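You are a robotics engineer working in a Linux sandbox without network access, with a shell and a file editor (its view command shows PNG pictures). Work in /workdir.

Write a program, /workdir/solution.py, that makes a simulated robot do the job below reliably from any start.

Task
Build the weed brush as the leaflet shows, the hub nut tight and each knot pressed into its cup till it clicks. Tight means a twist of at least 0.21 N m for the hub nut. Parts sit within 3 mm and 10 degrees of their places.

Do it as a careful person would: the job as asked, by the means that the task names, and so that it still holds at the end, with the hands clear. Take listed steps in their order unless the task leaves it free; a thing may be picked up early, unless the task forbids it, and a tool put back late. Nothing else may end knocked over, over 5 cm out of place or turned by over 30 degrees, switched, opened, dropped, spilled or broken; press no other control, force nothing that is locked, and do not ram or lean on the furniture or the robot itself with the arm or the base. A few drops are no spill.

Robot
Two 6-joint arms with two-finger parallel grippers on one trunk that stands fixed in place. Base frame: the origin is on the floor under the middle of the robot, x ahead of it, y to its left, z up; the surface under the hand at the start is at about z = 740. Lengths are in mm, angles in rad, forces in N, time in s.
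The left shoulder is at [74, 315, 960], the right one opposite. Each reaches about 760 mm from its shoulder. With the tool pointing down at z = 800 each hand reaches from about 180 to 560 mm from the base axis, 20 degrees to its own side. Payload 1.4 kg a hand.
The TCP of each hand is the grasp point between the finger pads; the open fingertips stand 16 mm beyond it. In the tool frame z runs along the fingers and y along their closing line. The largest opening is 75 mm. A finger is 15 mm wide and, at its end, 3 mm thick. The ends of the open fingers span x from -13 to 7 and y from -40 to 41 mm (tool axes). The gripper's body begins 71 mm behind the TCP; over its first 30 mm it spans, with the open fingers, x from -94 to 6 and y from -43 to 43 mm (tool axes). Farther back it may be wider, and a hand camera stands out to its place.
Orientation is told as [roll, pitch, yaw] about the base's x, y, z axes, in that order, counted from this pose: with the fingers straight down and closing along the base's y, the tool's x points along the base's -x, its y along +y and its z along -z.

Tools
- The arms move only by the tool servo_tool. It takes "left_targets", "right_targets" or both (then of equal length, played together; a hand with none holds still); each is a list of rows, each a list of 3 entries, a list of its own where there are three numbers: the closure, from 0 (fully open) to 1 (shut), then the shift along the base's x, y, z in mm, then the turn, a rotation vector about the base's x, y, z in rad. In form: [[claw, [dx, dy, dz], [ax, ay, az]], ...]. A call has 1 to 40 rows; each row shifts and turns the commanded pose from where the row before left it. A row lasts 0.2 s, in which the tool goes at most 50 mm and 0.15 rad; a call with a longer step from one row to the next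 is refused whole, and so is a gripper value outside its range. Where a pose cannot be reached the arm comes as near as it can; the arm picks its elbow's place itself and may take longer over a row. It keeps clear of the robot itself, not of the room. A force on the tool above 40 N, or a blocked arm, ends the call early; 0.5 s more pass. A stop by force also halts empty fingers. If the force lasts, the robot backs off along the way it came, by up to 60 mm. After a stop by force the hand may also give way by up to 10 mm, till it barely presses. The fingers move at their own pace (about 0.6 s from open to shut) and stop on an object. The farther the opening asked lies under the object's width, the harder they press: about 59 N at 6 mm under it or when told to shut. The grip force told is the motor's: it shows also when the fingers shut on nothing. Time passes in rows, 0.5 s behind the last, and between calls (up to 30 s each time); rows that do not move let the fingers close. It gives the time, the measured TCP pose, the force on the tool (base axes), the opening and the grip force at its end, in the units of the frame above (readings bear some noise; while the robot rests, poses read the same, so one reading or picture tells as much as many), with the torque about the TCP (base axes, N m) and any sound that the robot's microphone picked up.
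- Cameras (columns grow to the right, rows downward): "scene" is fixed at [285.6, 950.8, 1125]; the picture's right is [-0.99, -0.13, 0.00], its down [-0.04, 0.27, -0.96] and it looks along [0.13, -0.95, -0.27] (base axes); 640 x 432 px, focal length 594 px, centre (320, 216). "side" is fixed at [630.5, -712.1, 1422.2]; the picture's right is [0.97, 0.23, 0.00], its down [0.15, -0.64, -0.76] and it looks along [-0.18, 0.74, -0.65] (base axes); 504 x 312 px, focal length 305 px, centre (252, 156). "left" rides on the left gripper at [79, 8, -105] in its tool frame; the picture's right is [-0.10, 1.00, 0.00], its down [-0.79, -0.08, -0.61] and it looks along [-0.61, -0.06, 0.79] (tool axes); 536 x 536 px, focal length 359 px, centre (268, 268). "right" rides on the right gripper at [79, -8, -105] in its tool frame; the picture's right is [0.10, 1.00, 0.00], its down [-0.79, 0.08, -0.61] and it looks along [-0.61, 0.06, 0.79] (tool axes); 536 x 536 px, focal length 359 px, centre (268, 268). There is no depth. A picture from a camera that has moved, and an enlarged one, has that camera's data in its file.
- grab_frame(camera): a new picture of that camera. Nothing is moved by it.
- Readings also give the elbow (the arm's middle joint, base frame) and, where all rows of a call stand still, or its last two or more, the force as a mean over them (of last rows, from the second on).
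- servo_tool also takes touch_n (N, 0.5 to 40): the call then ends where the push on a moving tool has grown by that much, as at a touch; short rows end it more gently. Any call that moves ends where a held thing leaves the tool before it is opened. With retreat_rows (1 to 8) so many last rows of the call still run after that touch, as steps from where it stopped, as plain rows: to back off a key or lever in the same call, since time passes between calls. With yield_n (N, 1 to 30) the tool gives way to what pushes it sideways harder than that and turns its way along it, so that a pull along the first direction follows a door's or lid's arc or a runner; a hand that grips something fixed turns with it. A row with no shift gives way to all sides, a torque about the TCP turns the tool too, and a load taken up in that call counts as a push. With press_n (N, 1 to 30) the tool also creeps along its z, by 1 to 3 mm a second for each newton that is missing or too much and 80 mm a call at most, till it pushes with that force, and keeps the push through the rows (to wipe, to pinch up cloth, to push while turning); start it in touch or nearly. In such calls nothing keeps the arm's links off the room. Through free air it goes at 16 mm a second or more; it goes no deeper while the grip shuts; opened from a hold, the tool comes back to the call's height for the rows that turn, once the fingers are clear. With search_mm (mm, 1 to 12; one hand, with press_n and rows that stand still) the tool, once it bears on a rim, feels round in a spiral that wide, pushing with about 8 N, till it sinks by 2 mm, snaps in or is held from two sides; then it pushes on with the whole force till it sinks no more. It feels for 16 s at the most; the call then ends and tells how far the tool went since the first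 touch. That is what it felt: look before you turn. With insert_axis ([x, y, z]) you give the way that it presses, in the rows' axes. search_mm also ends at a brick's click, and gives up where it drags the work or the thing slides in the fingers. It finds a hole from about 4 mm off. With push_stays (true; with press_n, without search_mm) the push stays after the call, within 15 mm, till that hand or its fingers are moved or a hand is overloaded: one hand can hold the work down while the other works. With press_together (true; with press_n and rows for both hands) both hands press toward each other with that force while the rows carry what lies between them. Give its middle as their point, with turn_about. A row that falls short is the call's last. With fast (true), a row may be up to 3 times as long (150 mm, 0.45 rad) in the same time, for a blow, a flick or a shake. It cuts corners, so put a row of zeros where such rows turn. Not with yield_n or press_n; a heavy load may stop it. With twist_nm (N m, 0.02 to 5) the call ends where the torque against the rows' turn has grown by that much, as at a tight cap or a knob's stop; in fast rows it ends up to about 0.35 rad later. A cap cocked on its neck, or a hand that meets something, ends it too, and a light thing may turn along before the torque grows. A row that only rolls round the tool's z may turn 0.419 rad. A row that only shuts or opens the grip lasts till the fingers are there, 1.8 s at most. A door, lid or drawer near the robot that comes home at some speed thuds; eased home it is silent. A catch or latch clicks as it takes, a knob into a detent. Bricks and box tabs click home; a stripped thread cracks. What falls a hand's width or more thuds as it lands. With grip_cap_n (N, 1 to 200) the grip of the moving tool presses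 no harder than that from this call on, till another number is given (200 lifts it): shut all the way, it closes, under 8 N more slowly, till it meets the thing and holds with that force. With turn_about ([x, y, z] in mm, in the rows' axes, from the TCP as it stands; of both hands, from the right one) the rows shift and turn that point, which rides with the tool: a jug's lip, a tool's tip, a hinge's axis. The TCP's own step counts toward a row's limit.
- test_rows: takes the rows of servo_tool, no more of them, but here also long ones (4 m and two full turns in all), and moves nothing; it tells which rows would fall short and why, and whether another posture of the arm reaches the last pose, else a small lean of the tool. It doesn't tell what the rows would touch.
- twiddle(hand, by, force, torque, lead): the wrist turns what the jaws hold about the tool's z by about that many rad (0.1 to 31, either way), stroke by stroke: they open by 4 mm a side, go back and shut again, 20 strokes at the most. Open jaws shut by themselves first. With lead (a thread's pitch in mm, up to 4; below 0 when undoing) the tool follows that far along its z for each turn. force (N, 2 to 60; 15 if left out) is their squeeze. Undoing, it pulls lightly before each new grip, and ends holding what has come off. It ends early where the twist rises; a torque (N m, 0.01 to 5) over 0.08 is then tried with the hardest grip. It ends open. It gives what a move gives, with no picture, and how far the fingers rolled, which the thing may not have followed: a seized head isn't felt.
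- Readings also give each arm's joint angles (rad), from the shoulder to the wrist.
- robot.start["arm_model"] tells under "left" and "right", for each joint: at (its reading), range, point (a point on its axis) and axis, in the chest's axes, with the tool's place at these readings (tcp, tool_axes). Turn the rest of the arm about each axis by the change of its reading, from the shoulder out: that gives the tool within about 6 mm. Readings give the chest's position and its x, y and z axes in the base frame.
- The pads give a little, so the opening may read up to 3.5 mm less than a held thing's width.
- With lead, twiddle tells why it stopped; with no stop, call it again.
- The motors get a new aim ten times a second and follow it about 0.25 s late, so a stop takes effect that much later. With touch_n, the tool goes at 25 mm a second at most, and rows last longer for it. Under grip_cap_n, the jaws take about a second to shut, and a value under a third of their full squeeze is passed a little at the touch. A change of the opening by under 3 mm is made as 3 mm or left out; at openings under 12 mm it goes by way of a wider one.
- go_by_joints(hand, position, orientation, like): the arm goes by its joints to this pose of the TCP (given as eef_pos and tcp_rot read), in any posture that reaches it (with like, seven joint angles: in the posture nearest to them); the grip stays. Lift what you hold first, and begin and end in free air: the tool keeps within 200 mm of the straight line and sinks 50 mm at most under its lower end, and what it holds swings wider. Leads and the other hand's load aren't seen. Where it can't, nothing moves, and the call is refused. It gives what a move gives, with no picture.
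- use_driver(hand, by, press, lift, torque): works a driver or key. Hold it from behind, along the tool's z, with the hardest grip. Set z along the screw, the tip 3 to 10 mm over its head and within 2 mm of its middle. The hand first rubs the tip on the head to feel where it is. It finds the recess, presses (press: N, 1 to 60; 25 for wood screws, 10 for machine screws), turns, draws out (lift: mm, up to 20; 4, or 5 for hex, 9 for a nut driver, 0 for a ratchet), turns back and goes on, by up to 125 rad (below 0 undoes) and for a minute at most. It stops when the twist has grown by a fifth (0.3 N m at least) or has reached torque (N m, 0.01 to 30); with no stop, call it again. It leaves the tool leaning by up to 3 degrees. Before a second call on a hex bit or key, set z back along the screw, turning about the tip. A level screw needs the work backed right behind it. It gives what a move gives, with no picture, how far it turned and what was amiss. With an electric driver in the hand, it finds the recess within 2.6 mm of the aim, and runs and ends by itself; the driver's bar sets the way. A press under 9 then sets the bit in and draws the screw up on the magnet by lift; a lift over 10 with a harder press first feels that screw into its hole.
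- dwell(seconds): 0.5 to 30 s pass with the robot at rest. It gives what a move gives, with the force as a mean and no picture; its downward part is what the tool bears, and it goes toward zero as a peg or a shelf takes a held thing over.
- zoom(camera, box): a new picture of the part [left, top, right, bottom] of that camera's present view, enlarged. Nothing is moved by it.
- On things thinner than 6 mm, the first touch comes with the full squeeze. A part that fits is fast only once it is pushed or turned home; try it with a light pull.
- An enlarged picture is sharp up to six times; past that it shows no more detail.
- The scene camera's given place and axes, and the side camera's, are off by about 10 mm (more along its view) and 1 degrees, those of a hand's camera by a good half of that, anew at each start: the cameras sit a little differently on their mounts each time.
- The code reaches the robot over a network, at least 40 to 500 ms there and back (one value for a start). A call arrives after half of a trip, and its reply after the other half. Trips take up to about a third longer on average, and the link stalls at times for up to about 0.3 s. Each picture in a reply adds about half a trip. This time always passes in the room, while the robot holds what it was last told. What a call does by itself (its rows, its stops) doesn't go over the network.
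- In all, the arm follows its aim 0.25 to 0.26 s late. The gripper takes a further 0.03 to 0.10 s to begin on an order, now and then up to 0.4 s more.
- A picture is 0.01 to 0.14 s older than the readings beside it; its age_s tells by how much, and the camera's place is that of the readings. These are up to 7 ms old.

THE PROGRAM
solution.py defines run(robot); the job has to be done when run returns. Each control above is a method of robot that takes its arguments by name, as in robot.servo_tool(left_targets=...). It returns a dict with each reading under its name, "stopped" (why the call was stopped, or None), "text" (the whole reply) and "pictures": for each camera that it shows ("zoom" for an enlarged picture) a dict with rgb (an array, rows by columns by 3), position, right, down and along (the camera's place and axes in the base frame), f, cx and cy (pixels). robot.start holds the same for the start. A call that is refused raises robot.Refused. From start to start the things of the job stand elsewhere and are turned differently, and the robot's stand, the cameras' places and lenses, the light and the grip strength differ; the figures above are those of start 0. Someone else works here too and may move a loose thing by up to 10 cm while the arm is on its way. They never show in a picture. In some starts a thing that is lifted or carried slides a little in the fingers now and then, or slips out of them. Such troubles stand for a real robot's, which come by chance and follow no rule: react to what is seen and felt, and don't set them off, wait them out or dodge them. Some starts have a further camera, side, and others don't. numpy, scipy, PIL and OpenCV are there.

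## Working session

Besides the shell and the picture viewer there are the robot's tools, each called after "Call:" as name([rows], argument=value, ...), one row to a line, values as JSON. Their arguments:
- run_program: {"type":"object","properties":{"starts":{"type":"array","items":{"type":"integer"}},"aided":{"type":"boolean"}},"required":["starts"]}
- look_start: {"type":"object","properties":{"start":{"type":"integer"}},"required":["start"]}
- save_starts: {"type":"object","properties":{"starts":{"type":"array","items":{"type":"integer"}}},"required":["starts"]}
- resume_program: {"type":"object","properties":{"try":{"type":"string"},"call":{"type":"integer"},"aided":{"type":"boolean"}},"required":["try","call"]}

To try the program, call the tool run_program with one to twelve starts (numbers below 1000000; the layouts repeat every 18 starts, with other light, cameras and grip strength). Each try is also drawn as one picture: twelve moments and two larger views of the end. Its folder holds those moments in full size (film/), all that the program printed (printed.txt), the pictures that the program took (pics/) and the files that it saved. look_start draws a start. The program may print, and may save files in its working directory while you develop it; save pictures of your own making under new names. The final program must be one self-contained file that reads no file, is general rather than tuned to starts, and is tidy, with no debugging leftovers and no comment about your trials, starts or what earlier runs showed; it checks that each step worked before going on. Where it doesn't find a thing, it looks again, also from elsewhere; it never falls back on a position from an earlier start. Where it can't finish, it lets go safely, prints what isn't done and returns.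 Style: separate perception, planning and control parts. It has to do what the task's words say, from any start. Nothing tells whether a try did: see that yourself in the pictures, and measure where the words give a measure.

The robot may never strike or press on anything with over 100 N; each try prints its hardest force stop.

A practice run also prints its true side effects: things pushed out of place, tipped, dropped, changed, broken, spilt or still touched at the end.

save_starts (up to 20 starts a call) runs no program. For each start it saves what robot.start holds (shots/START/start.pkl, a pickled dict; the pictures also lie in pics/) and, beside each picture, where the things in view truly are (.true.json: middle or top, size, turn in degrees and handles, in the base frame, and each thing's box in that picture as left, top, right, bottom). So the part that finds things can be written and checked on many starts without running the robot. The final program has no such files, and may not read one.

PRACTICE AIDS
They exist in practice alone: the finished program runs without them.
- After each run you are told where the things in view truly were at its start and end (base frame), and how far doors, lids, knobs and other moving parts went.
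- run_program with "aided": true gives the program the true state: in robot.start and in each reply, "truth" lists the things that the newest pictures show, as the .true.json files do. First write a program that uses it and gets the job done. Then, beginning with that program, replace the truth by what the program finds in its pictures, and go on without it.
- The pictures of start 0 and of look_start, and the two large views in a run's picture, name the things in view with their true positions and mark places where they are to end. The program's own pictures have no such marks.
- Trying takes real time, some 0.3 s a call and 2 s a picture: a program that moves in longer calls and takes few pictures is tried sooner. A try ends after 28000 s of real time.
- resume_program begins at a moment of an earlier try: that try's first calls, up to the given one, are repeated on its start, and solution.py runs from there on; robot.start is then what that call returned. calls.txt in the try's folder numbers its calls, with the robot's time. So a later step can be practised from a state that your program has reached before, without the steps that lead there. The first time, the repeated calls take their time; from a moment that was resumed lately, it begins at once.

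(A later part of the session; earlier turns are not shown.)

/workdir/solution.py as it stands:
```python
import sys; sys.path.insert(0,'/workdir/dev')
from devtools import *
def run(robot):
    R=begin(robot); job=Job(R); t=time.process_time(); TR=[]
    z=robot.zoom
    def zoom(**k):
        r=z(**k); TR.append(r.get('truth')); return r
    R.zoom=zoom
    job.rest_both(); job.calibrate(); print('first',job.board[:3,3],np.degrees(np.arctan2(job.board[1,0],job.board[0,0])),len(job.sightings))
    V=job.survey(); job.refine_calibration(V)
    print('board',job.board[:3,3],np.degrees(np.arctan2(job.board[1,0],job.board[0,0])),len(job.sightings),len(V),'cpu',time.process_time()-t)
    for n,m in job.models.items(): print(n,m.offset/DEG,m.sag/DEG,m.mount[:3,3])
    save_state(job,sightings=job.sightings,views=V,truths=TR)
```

```bash
cd /workdir && wc -l src/*.py dev/*.py && cat build.py && cat src/10_base.py src/15_bench.py
```

```text
   259 src/10_base.py
   134 src/15_bench.py
   375 src/20_view.py
   481 src/30_parts.py
    52 src/40_plan.py
   290 src/45_grips.py
   157 src/50_moves.py
   135 src/60_control.py
    82 src/80_job.py
    29 dev/data.py
    51 dev/devtools.py
    51 dev/disc0.py
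    46 dev/kin.py
  1965 dev/lib.py
    16 dev/vis0.py
  4123 total
import glob,sys
txt=''.join(open(f).read() for f in sorted(glob.glob('/workdir/src/*.py')))
open('/workdir/dev/lib.py','w').write(txt)
if len(sys.argv)>1 and sys.argv[1]=='final': open('/workdir/solution.py','w').write(txt)
"""Builds the weed brush: drive hub, hub nut, then six white, six brown and six black knots.

The file has five parts: geometry, perception, planning, control and the job itself.
Lengths are in mm and angles in rad. Poses are 4 x 4 matrices in the base frame.
"""
import copy
import functools
import itertools
from dataclasses import dataclass, replace

import cv2
import numpy as np
from scipy import ndimage
from scipy.optimize import least_squares, minimize
from scipy.spatial.distance import cdist
from scipy.spatial.transform import Rotation

# ======================================================================================
# Geometry: the parts' dimensions, poses and the arms' kinematics
# ======================================================================================

DEG = np.pi / 180
UP = np.array([0.0, 0.0, 1.0])
HANDS = ("left", "right")
SIDE = {"left": 1.0, "right": -1.0}

BOARD_Z = 749.0
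BOARD_THICKNESS = 9.0
CUP_TOP = 22.0           # over the board
CUP_HEIGHT = 13.0
CUP_DEPTH = 11.5
HUB_DEPTH = 12.5         # of the seated hub's foot under the cups' rims
THREAD_LENGTH = 8.0      # that the nut travels
THREAD_PITCH = 1.25
CUP_RADIUS = 12.6
DISC_RADIUS = 118.0
SPINDLE_TOP = 40.0       # over the board
_angles = np.r_[np.arange(6) * 60 + 30, np.arange(12) * 30] * DEG
_radii = np.r_[[56.0] * 6, [101.0] * 12]
CUPS = np.c_[_radii * np.cos(_angles), _radii * np.sin(_angles), np.zeros(18)]
CUP_COLOURS = ["white"] * 6 + ["brown", "black"] * 6

# The board's frame has its origin over the spindle, level with the cups' rims; x points to the leaflet.
RACK_THICKNESS = 12.0
RACKS = np.array([[-35.4, side * 251.0, RACK_THICKNESS - CUP_TOP] for side in (1, -1)])
RACK_HALF = np.array([78.0, 74.0])
HOLES = np.array([rack + [x, y, 0] for rack in RACKS for x in (-60, 0, 60) for y in (-56, 0, 56)])
MARKS = np.r_[CUPS, HOLES]
BOARD_LOW, BOARD_HIGH = np.array([-177.0, -425.0]), np.array([128.0, 425.0])

PEG = np.array([88.0, 88.0])

# Outlines of the parts, which are all round: (height over the foot, radius).
OUTLINES = {"knot": np.array([[0, 7], [24, 7], [61, 12.5]]),
            "hub": np.array([[0, 22], [15, 22.0]]),
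            "nut": np.array([[0, 15], [21, 15.0]])}
COLOURS = ("white", "brown", "black")
COUNTS = {"hub": 1, "nut": 1, "knot": len(CUPS)}

FULL_OPENING = 75.0
FINGER_TIP = 16.0        # beyond the TCP


def unit(v):
    v = np.asarray(v, float)
    return v / np.maximum(np.linalg.norm(v, axis=-1, keepdims=True), 1e-9)


def turn(vector):
    """Rotation matrix of a rotation vector."""
    return Rotation.from_rotvec(vector).as_matrix()


def turn_vector(matrix):
    return Rotation.from_matrix(matrix).as_rotvec()


def about(axis, angle):
    """Rotation matrices about the x, y or z axis (0, 1, 2) for an array of angles."""
    angle = np.asarray(angle, float)
    i, j = (axis + 1) % 3, (axis + 2) % 3
    matrix = np.zeros(angle.shape + (3, 3))
    matrix[..., axis, axis] = 1
    matrix[..., i, i] = matrix[..., j, j] = np.cos(angle)
    matrix[..., j, i] = np.sin(angle)
    matrix[..., i, j] = -np.sin(angle)
    return matrix


def pose(rotation, position):
    rotation, position = np.asarray(rotation, float), np.asarray(position, float)
    shape = np.broadcast_shapes(rotation.shape[:-2], position.shape[:-1])
    matrix = np.zeros(shape + (4, 4))
    matrix[..., :3, :3], matrix[..., :3, 3], matrix[..., 3, 3] = rotation, position, 1
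    return matrix


def inverse(matrix):
    return np.linalg.inv(matrix)


def carry(matrix, points):
    """Points given in a frame, expressed in that frame's parent."""
    return np.asarray(points, float) @ matrix[:3, :3].T + matrix[:3, 3]


def shifted(matrix, shift):
    matrix = matrix.copy()
    matrix[..., :3, 3] += shift
    return matrix


def nudged(matrix, step, pivot):
    """A pose turned by step[:3] about a pivot and shifted by step[3:]."""
    rotation = turn(step[:3])
    return pose(rotation, pivot - rotation @ pivot + step[3:]) @ matrix


def across(axis):
    """Two unit vectors square to an axis and to each other."""
    first = unit(np.cross(axis, UP if abs(axis[2]) < 0.9 else [1.0, 0.0, 0.0]))
    return first, np.cross(axis, first)


def wrap(angle, period=2 * np.pi):
    return (angle + period / 2) % period - period / 2


def leaning(heading, lean=0.0, roll=0.0, tip=0.0):
    """Tool orientation: fingers down, leant toward a heading, tipped sideways and rolled."""
    return about(2, heading) @ about(1, np.pi - np.asarray(lean)) @ about(0, tip) @ about(2, roll)


class Linkage:
    """Closed-form kinematics of an arm.

    The angles are: heading, shoulder, elbow, wrist pitch, wrist tip and roll.
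    """

    def __init__(self, model, chest):
        point = np.array(model["point"]) + chest
        axis, at = np.array(model["axis"]), model["at"]
        self.base = np.array([point[0, 0], point[0, 1], point[1, 2]])
        self.shoulder = np.linalg.norm((point[1] - point[0])[:2])
        self.upper = np.linalg.norm(point[3] - point[1])
        forearm = point[4] - point[3]
        self.fore = np.linalg.norm(forearm)
        self.bend = at[1] + at[3] - np.arccos(forearm[2] / self.fore)
        to_axis = point[5] - point[4]
        link = to_axis - unit(axis[5]) * (to_axis @ unit(axis[5]))
        self.wrist = np.linalg.norm(link)
        self.hand = np.array(model["tool_axes"]) @ (model["tcp"] + chest - point[4] - link)
        ranges = np.array(model["range"])[[0, 1, 3, 4, 5, 6]]
        ranges[0] = np.sort(ranges[0] * axis[0, 2])
        ranges[2, 0] = self.bend
        ranges[4] -= ranges[4].mean()
        self.low, self.high = ranges.T

    def _plane(self, q):
        """Elbow, wrist and flange as (out, up) in the arm's plane."""
        slopes = [q[..., 1], q[..., 1] + q[..., 2] - self.bend, q[..., 1:4].sum(-1)]
        steps = [length * np.stack([np.sin(slope), np.cos(slope)], -1)
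                 for length, slope in zip((self.upper, self.fore, self.wrist), slopes)]
        return np.cumsum(steps, axis=0) + [self.shoulder, 0]

    def joints_at(self, q):
        """Places of the elbow, the wrist and the flange."""
        plane = self._plane(q)
        out = plane[..., 0]
        return self.base + np.stack([out * np.cos(q[..., 0]), out * np.sin(q[..., 0]), plane[..., 1]], -1)

    def forward(self, q):
        rotation = about(2, q[..., 0]) @ about(1, q[..., 1:4].sum(-1)) @ about(0, q[..., 4]) @ about(2, q[..., 5])
        return pose(rotation, self.joints_at(q)[2] + rotation @ self.hand)

    def solve(self, tool):
        """Angles for tool poses; a pose out of reach gets an elbow angle under its range."""
        rotation = tool[..., :3, :3]
        flange = tool[..., :3, 3] - rotation @ self.hand - self.base
        heading = np.arctan2(flange[..., 1], flange[..., 0])
        local = about(2, -heading) @ rotation
        slope = np.arctan2(local[..., 0, 2], local[..., 2, 2]) % (2 * np.pi)
        out = np.hypot(flange[..., 0], flange[..., 1]) - self.shoulder - self.wrist * np.sin(slope)
        up = flange[..., 2] - self.wrist * np.cos(slope)
        cosine = (out ** 2 + up ** 2 - self.upper ** 2 - self.fore ** 2) / (2 * self.upper * self.fore)
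        knee = np.arccos(np.clip(cosine, -1, 1))
        shoulder = np.arctan2(out, up) - np.arctan2(self.fore * np.sin(knee), self.upper + self.fore * np.cos(knee))
        elbow = knee + self.bend
        return np.stack([heading, shoulder, elbow - np.maximum(cosine - 1, 0), slope - shoulder - elbow,
                         -np.arcsin(np.clip(local[..., 1, 2], -1, 1)),
                         np.arctan2(local[..., 1, 0], local[..., 1, 1])], -1)

    def slack(self, q):
        """Distance of the tightest joint from its end; a nearly straight elbow counts as an end."""
        spare = np.array([0, 0, 0.3, 0, 0.3, 0])
        return np.minimum(q - self.low - spare, self.high - q - spare).min(-1)

    def loads(self, q):
        """Gravity's lever on each joint, in arm lengths, about its usual value."""
        elbow, wrist, flange = self._plane(q)[..., 0]
        slope = q[..., 1:4].sum(-1)
        mass = about(1, slope) @ about(0, q[..., 4]) @ about(2, q[..., 5]) @ (self.hand * [1, 1, 0.5])
        hand = flange + mass[..., 0]
        zero = np.zeros_like(hand)
        return np.stack([zero, (elbow + wrist + hand) / 1000 - 1, (wrist + hand - 2 * elbow) / 500 - 1,
                         (hand - wrist) / 150, -np.cos(slope) * mass[..., 1] / 80, zero], -1)


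class ArmModel:
    """An arm's true pose from its readings: the trunk's tilt, joint offsets, sag and the camera's mount."""

    def __init__(self, hand, start):
        self.hand = hand
        self.linkage = Linkage(start["arm_model"][hand], np.array(start["chest position"]))
        self.told_mount = inverse(told_tool(start, hand)) @ told_camera(start["pictures"][hand])
        self.mount = self.told_mount.copy()
        self.stand = np.eye(4)
        self.offset, self.sag, self.shift = np.zeros(6), np.zeros(6), np.zeros(3)

    def true_tool(self, told):
        linkage = self.linkage
        drift = 100 * (linkage.solve(shifted(linkage.forward(told), self.shift / 100)) - told)
        return self.stand @ linkage.forward(told + drift + self.offset + self.sag * linkage.loads(told))

    def rough_angles(self, tool):
        true = self.linkage.solve(shifted(inverse(self.stand) @ tool, -self.shift)) - self.offset
        return true - self.sag * self.linkage.loads(true)

    def angles_for(self, tool):
        """The readings at which the tool truly has this pose."""
        aim = tool
        for _ in range(3):
            miss = (tool - self.true_tool(self.rough_angles(aim)))[..., :3, 3]
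            aim = shifted(aim, np.clip(miss, -3, 3))
        return self.rough_angles(aim)

    def slack(self, tool):
        return self.linkage.slack(self.rough_angles(tool))

    def heading_to(self, point):
        return np.arctan2(point[1] - self.linkage.base[1], point[0] - self.linkage.base[0])


def told_tool(reply, hand):
    rotation = Rotation.from_euler("xyz", reply[hand + "_tcp_rot"]).as_matrix()
    return pose(rotation @ np.diag([-1.0, 1.0, -1.0]), reply[hand + "_eef_pos"])


def told_camera(picture):
    u, _, v = np.linalg.svd(np.array([picture["right"], picture["down"], picture["along"]]).T)
    return pose(u @ v, picture["position"])


def poses_between(first, second, count):
    """Poses along the straight line and the shortest turn from one pose to another."""
    share = np.linspace(0, 1, count)[:, None]
    rotation = turn(share * turn_vector(second[:3, :3] @ first[:3, :3].T)) @ first[:3, :3]
    return pose(rotation, first[:3, 3] + share * (second[:3, 3] - first[:3, 3]))



# ---- the parts and the bench as solids -----------------------------------------------

def corner_distance(*gaps):
    """Signed distance to a solid, from the signed gaps to its faces along square directions."""
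    return np.sqrt(sum(np.maximum(gap, 0) ** 2 for gap in gaps)) + np.minimum(functools.reduce(np.maximum, gaps), 0)


def round_distance(shape, foot, axis, points):
    """Signed distance of points from a round part."""
    heights, radii = OUTLINES[shape].T
    offset = points - foot
    height = offset @ axis
    radius = np.sqrt(np.maximum((offset ** 2).sum(-1) - height ** 2, 0))
    return corner_distance(radius - np.interp(height, heights, radii), abs(height - heights[-1] / 2) - heights[-1] / 2)


@dataclass(eq=False)
class Part:
    """A part where it was last seen. Its axis runs from its foot (a knot's ferrule) to its head."""
    shape: str
    foot: np.ndarray
    axis: np.ndarray
    colour: str = ""
    corner: np.ndarray = None    # the hub: direction of a corner of its hexagon
    fitted: bool = False
    failures: int = 0
    tones: tuple = ()            # a knot: its colour against the wood's, in each picture

    @property
    def name(self):
        return f"{self.colour} {self.shape}".strip()

    @property
    def length(self):
        return OUTLINES[self.shape][-1, 0]

    @property
    def middle(self):
        return self.at(self.length / 2)

    def at(self, height):
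        return self.foot + np.multiply.outer(height, self.axis)

    def distance(self, points):
        return round_distance(self.shape, self.foot, self.axis, points)

    def surface(self, step=8.0, around=10):
        """Points on the part's side."""
        heights = np.linspace(0, self.length, int(np.ceil(self.length / step)) + 1)
        angles = np.arange(around) * 2 * np.pi / around
        ring = np.c_[np.cos(angles), np.sin(angles)] @ np.array(across(self.axis))
        radii = np.interp(heights, *OUTLINES[self.shape].T)
        return (self.at(heights)[:, None] + radii[:, None, None] * ring).reshape(-1, 3)

    def moved(self, motion):
        """A copy that a rigid motion has carried along."""
        corner = None if self.corner is None else motion[:3, :3] @ self.corner
        return replace(self, foot=carry(motion, self.foot), axis=motion[:3, :3] @ self.axis, corner=corner)

    def take_pose(self, other):
        self.foot, self.axis, self.corner = other.foot, other.axis, other.corner


class Bench:
    """The board and the disc as they stand, and the parts that are not in a hand."""

    def __init__(self, board):
        self.board, self.disc = board, board.copy()
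        self.parts = []

    @property
    def marks(self):
        return np.r_[carry(self.disc, CUPS), carry(self.board, HOLES)]

    def on_board(self, points):
        """Points in the board's axes: x, y and the height over the board."""
        local = carry(inverse(self.board), points)
        return local[..., 0], local[..., 1], local[..., 2] + CUP_TOP

    def ground(self, points):
        """Signed distance from the table and the board."""
        x, y, z = self.on_board(points)
        middle, half = (BOARD_HIGH + BOARD_LOW) / 2, (BOARD_HIGH - BOARD_LOW) / 2
        return np.minimum(z + BOARD_THICKNESS, corner_distance(abs(x - middle[0]) - half[0], abs(y) - half[1], z))

    def fixture(self, points):
        """Signed distance from the racks, the pegs and the disc with its cups and spindle."""
        x, y, z = self.on_board(points)
        rack = corner_distance(abs(x - RACKS[0, 0]) - RACK_HALF[0], abs(abs(y) - RACKS[0, 1]) - RACK_HALF[1],
                               z - RACK_THICKNESS)
        peg = corner_distance(np.hypot(abs(x) - PEG[0], abs(y) - PEG[1]) - 4, z - 11)
        local = carry(inverse(self.disc), points)
        radius, angle = np.hypot(local[..., 0], local[..., 1]), np.arctan2(local[..., 1], local[..., 0])
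        inner = radius < 78.5
        ring = np.where(inner, 56.0, 101.0)
        apart = np.where(inner, wrap(angle - np.pi / 6, np.pi / 3), wrap(angle, np.pi / 6))
        to_cup = np.sqrt(np.maximum(radius ** 2 + ring ** 2 - 2 * radius * ring * np.cos(apart), 0))
        return functools.reduce(np.minimum, [
            rack, peg, corner_distance(radius - DISC_RADIUS, z - CUP_TOP + CUP_HEIGHT),
            corner_distance(to_cup - CUP_RADIUS, z - CUP_TOP), corner_distance(radius - 9, z - SPINDLE_TOP)])

    def surroundings(self, points):
        """Distance from the leaflet, from whatever lies beyond the board's ends, and from the robot's trunk."""
        x, y, z = self.on_board(points)
        leaflet = corner_distance((145 + 0.45 * z - x) / 1.1, abs(y) - 260, z - 260)
        beyond = corner_distance(455 + 0.15 * z - abs(y), z - 130)
        trunk = corner_distance(points[..., 0] - 155, abs(points[..., 1]) - 430, abs(points[..., 2] - 830) - 35)
        return functools.reduce(np.minimum, [leaflet, beyond, trunk])

    def support(self, points):
        """Signed distance from all that a part can rest on."""
        return np.minimum(self.ground(points), self.fixture(points))

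    def level(self, points):
        """Height of the flat surface under points: the table, the board, a rack or the disc."""
        x, y, z = self.on_board(points)
        board = (x > BOARD_LOW[0]) & (x < BOARD_HIGH[0]) & (abs(y) < BOARD_HIGH[1])
        rack = (abs(x - RACKS[0, 0]) < RACK_HALF[0]) & (abs(abs(y) - RACKS[0, 1]) < RACK_HALF[1])
        return BOARD_Z + np.select([np.hypot(x, y) < DISC_RADIUS, rack, board],
                                   [CUP_TOP - CUP_HEIGHT + 1, RACK_THICKNESS, 0], -BOARD_THICKNESS)

    def others(self, points, parts=None, reach=25.0):
        """Signed distance from some or all of the parts, up to a reach."""
        flat = points.reshape(-1, 3)
        distance = np.full(len(flat), reach)
        low, high = flat.min(0), flat.max(0)
        for part in self.parts if parts is None else parts:
            middle, radius = part.middle, part.length / 2 + 22 + reach
            if (middle + radius > low).all() and (middle - radius < high).all():
                near = np.flatnonzero(((flat - middle) ** 2).sum(1) < radius ** 2)
                distance[near] = np.minimum(distance[near], part.distance(flat[near]))
        return distance.reshape(points.shape[:-1])
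```

```bash
cd /workdir && cat src/60_control.py src/80_job.py dev/devtools.py
```

```text
# ======================================================================================
# Control: moving the hands and taking pictures
# ======================================================================================

STILL = [0.0, 0.0, 0.0]
FRICTION_LAG = np.array([0.07, 0.32, 0.19, 0.11, 0.03, 0.18]) * DEG


class Rig:
    """The robot, its latest readings and its two hands."""

    def __init__(self, robot):
        self.robot, self.reply = robot, robot.start
        self.hands = {name: Hand(self, name) for name in HANDS}

    def servo(self, rows, **options):
        """Plays rows, given by hand name, in as many calls as they need."""
        length = max(len(part) for part in rows.values())
        for first in range(0, length, 40):
            targets = {name + "_targets": (part + [[part[-1][0], STILL, STILL]] * (length - len(part)))[first:first + 40]
                       for name, part in rows.items()}
            self.reply = self.robot.servo_tool(**targets, **options)
            if self.reply["stopped"]:
                break
        return self.reply

    def wait(self, seconds):
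        self.reply = self.robot.dwell(seconds=seconds)


class Hand:
    """One arm, commanded in true poses."""

    def __init__(self, rig, name):
        self.rig, self.name = rig, name
        self.model = ArmModel(name, rig.reply)
        self.closure = 0.0
        self.lag = np.zeros(6)

    def reading(self, key):
        return self.rig.reply[f"{self.name}_{key}"]

    @property
    def angles(self):
        return self.model.linkage.solve(told_tool(self.rig.reply, self.name))

    @property
    def tool(self):
        return self.model.true_tool(self.angles)

    @property
    def opening(self):
        return self.reading("grip_width")

    def led(self, path):
        """A path with each joint aimed ahead by as much as friction makes it trail."""
        lags = [self.lag]
        for step in np.diff(path, axis=0):
            lags.append(np.clip(lags[-1] + 4 * step, -FRICTION_LAG, FRICTION_LAG))
        self.lag = lags[-1]
        return path + lags

    def rows(self, path, speed=1.0):
        """Eased rows along a fine path of joint readings that begins where the arm is."""
        linkage = self.model.linkage
        poses = linkage.forward(path)
        turns = np.linalg.norm(turn_vector(poses[1:, :3, :3] @ poses[:-1, :3, :3].transpose(0, 2, 1)), axis=1)
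        shifts = np.linalg.norm(np.diff(poses[:, :3, 3], axis=0), axis=1)
        effort = np.max([shifts / 42, turns / 0.14, np.abs(np.diff(path, axis=0)).max(1) / (9 * DEG)], axis=0)
        effort = np.r_[0, np.cumsum(effort / speed + 1e-6)]
        count = int(np.ceil(effort[-1]))
        while True:
            pace = np.minimum(np.minimum(0.5 * (1 + np.arange(count)), 0.3 * (count - np.arange(count))), 1)
            if pace.sum() >= effort[-1]:
                break
            count += 1
        stops = np.r_[0, np.cumsum(pace)] * effort[-1] / pace.sum()
        poses = linkage.forward(self.led(np.stack([np.interp(stops, effort, joint) for joint in path.T], 1)))
        return [[self.closure, (b[:3, 3] - a[:3, 3]).tolist(), turn_vector(b[:3, :3] @ a[:3, :3].T).tolist()]
                for a, b in zip(poses, poses[1:])]

    def follow(self, path, speed=1.0, rest=0, **options):
        return self.rig.servo({self.name: self.rows(path, speed) + [[self.closure, STILL, STILL]] * rest}, **options)

    def swing_path(self, *goals):
        """Joint readings along straight runs in joint space through true poses."""
        corners = [self.angles] + [self.model.angles_for(goal) for goal in goals]
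        return np.concatenate([np.linspace(a, b, 25) for a, b in zip(corners, corners[1:])])

    def line_path(self, *goals):
        """Joint readings along straight lines of the TCP through true poses."""
        corners = [self.tool] + list(goals)
        path = self.model.angles_for(np.concatenate([poses_between(a, b, 25) for a, b in zip(corners, corners[1:])]))
        return path + (self.angles - path[0]) * np.linspace(1, 0, len(path))[:, None]

    def swing(self, *goals, **options):
        return self.follow(self.swing_path(*goals), **options)

    def line(self, *goals, **options):
        return self.follow(self.line_path(*goals), **options)

    def settle(self, goal, tolerance=0.8, tries=3):
        """Takes out what the soft joints have left between the tool and its goal."""
        for attempt in range(tries):
            tool = self.tool
            turned = np.linalg.norm(turn_vector(goal[:3, :3] @ tool[:3, :3].T))
            if np.linalg.norm(goal[:3, 3] - tool[:3, 3]) < tolerance and turned < tolerance * DEG:
                break
            self.line(poses_between(tool, goal, 11)[10 if attempt == 0 else 7])

    def set_opening(self, width):
        """The opening that the next rows ask for."""
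        self.closure = float(np.clip(1 - width / FULL_OPENING, 0, 1))

    def grip(self, width, **options):
        self.set_opening(width)
        return self.rig.servo({self.name: [[self.closure, STILL, STILL]] * 2}, **options)

    def look(self):
        picture = self.rig.robot.grab_frame(camera=self.name)["pictures"][self.name]
        return View(picture, self.model, self.opening)

    def look_closely(self, points, margin):
        """An enlarged picture that holds points, with a margin in mm round them."""
        view = View(self.rig.robot.start["pictures"][self.name], self.model, self.opening)
        view.place(self.tool @ self.model.mount)
        points = np.reshape(points, (-1, 3))
        pixels = view.project(points)
        spare = margin * max(view.scale_at(point) for point in points)
        half = np.clip(np.ptp(pixels, axis=0).max() / 2 + spare, view.size[0] / 12, view.size[0] / 2)
        middle = np.clip((pixels.min(0) + pixels.max(0)) / 2, half, view.size - half)
        box = [int(round(edge)) for edge in np.r_[middle - half, middle + half]]
        return View(self.rig.robot.zoom(camera=self.name, box=box)["pictures"]["zoom"], self.model, self.opening)


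# ======================================================================================
# The job
# ======================================================================================

class Trouble(Exception):
    """A step that did not work out."""


class Job:
    def __init__(self, robot):
        self.rig = Rig(robot)
        self.hands = self.rig.hands
        self.models = {name: hand.model for name, hand in self.hands.items()}
        self.disc = None
        self.finger_mounts, self.sightings = {}, []

    def rest_both(self):
        for hand in self.hands.values():
            hand.set_opening(FULL_OPENING)
        self.rig.servo({name: hand.rows(hand.swing_path(rest_pose(hand.model))) for name, hand in self.hands.items()})

    def seek_disc(self, hand):
        """Looks along the bench, from high up, until the disc shows."""
        for x, y in itertools.product((480, 400, 580), (0, 150, -150)):
            spot = np.array([x, y, BOARD_Z])
            poses = [aimed_pose(hand.model, spot, 430, lean * DEG) for lean in range(5, 50, 5)]
            reachable = [tool for tool in poses if hand.model.slack(tool) > 5 * DEG]
            if reachable:
                hand.swing(reachable[0], rest=2)
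                view = hand.look()
                found = find_disc(view, spot)
                if found:
                    return view, found[0]
        raise Trouble("the disc is not to be seen")

    def calibrate(self):
        """Finds the disc and learns from it, and from the fingers, where the hands truly are."""
        views = []
        for name, hand in self.hands.items():
            view, self.disc = self.seek_disc(hand)
            own = [view]
            for tool in calibration_poses(hand.model, self.disc[:3, 3]):
                hand.swing(tool, rest=2)
                own.append(hand.look())
            hand.swing(shifted(hand.tool, 50 * UP), rest_pose(hand.model))
            hand.model.mount = self.finger_mounts[name] = fit_mount(own)
            views += own
        placed = []
        for view in views:
            view.place()
            found = find_disc(view, self.disc[:3, 3], half=220)
            if found:
                view.place(self.disc @ inverse(found[0]) @ found[1])
                if sight_board(view, self.disc, marks=range(len(CUPS))):
                    placed.append(view)
        for name in HANDS:
            if sum(view.model.hand == name for view in placed) < 4:
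                raise Trouble(f"the {name} camera does not show the disc well enough")
        self.board = face_board(placed[::2], self.disc)
        self.sightings = list(filter(None, (sight_board(view, self.board) for view in placed)))
        self.board = calibrate(self.models, self.finger_mounts, self.sightings, self.board)

    def survey(self):
        """Overlapping pictures of the whole board."""
        views = []
        for name, hand in self.hands.items():
            for spot in survey_spots(name, self.board):
                tool = viewing_pose(hand.model, spot, 280)
                if tool is not None:
                    hand.swing(tool, rest=3)
                    views.append(hand.look_closely(spot, 125))
            hand.swing(rest_pose(hand.model))
        return views

    def refine_calibration(self, views):
        for view in views:
            align_with_racks(view, self.board)
            self.sightings += filter(None, [sight_board(view, self.board, reach=5)])
        self.disc = self.board = calibrate(self.models, self.finger_mounts, self.sightings, self.board)
        for view in views:
            view.place()
import sys,pickle,time,os,glob,traceback
sys.path.insert(0,'/workdir'); sys.path.insert(0,'/workdir/dev')
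import numpy as np, cv2
import lib
from lib import *
np.set_printoptions(precision=2,suppress=True,linewidth=220)
class Recorder:
    "wraps the robot; logs calls compactly to out.txt"
    def __init__(s,robot): s.r=robot; s.start=robot.start; s.Refused=robot.Refused; s.n=0; s.t0=time.time()
    def __getattr__(s,name):
        def f(**k):
            r=getattr(s.r,name)(**k); s.n+=1
            if 'time_s' in r:
                hs=[h for h in HANDS if h+'_targets' in k or k.get('hand')==h]
                extra=[l for l in r['text'].split('\n') if not l.startswith(('left_','right_','chest','time_s','left joints','right joints'))]
                o={a:b for a,b in k.items() if not a.endswith('targets')}
                print(f"  #{s.n} t={r['time_s']}",name if name!='servo_tool' else '',*[f"{h[0]}[{len(k.get(h+'_targets',[]))}] p={r[h+'_eef_pos']} F={r[h+'_wrist_force']} w={r[h+'_grip_width']}/{r[h+'_finger_force']}" for h in hs],o or '',r['stopped'] or '',extra or '',flush=True)
            return r
        return f
def begin(robot):
    sys.stdout=open('out.txt','w'); return Recorder(robot)
def save_state(job,name='state.pkl',**more):
    pickle.dump(dict(models=job.models,disc=job.disc,finger_mounts=job.finger_mounts,start=job.rig.robot.start,**more),open(name,'wb'))
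def load_state(robot,path):
    S=pickle.load(open(path,'rb')); reply=robot.start; robot.start=S['start']; job=Job(robot); job.rig.reply=reply
    job.models=S['models']; job.disc=S['disc']; job.finger_mounts=S['finger_mounts']
    for n,h in job.hands.items(): h.model=job.models[n]; h.set_opening(h.opening if h.reading('finger_force')<2 else 0)
    return job,S
def scene_zoom(robot,p,half,cam='scene'):
    pic=robot.start['pictures'][cam]; C=told_camera(pic); x=(np.array(p)-C[:3,3])@C[:3,:3]; u=x[:2]/x[2]*pic['f']+[pic['cx'],pic['cy']]; s=half*pic['f']/x[2]
    H,W=pic['rgb'].shape[:2]; u=np.clip(u,[s*1.48,s],[W-s*1.48,H-s])
    return robot.zoom(camera=cam,box=[int(u[0]-s*1.48),int(u[1]-s),int(u[0]+s*1.48),int(u[1]+s)])
def truth(s):
    import json
    return json.load(open(f'/workdir/shots/{s%18}/pics/000_scene.true.json'))['things']
TRUE_BOARD={0:(505.4,30,0),1:(505.4,30,0),3:(505.4,30,0),2:(455.4,-20,0),10:(555.4,30,0)}
def to_model(job,s):
    x,y,a=TRUE_BOARD[s%18]; return job.disc@inverse(pose(about(2,a*DEG),[x,y,771]))
def near_truth(R,p,name='knot',cam='scene'):
    "true things near a true place, from a fresh picture"
    r=R.grab_frame(camera=cam); L=r.get('truth') or []
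    L=L['things'] if isinstance(L,dict) else L
    L=sorted([t for t in L if name in t['name']],key=lambda t:np.linalg.norm(np.array(t['centre'])-p))
    return {k:v for k,v in L[0].items() if k in('name','centre','yaw','tilt')} if L else None
def held(p,psi,lean=0): return pose(leaning(psi,lean*DEG),p)
def load_pic(path):
    import json; from PIL import Image
    j=json.load(open(path[:-4]+'.json')); j['rgb']=np.array(Image.open(path).convert('RGB')); return j
def padded(p,psi,lean,at=(0,0,10)):
    Rm=leaning(psi,lean*DEG); return pose(Rm,np.array(p)-Rm@at)
def rectify(v,c,half,step): return sample(v.rgb,v.project(level_grid(c,half,step)))[::-1]
```

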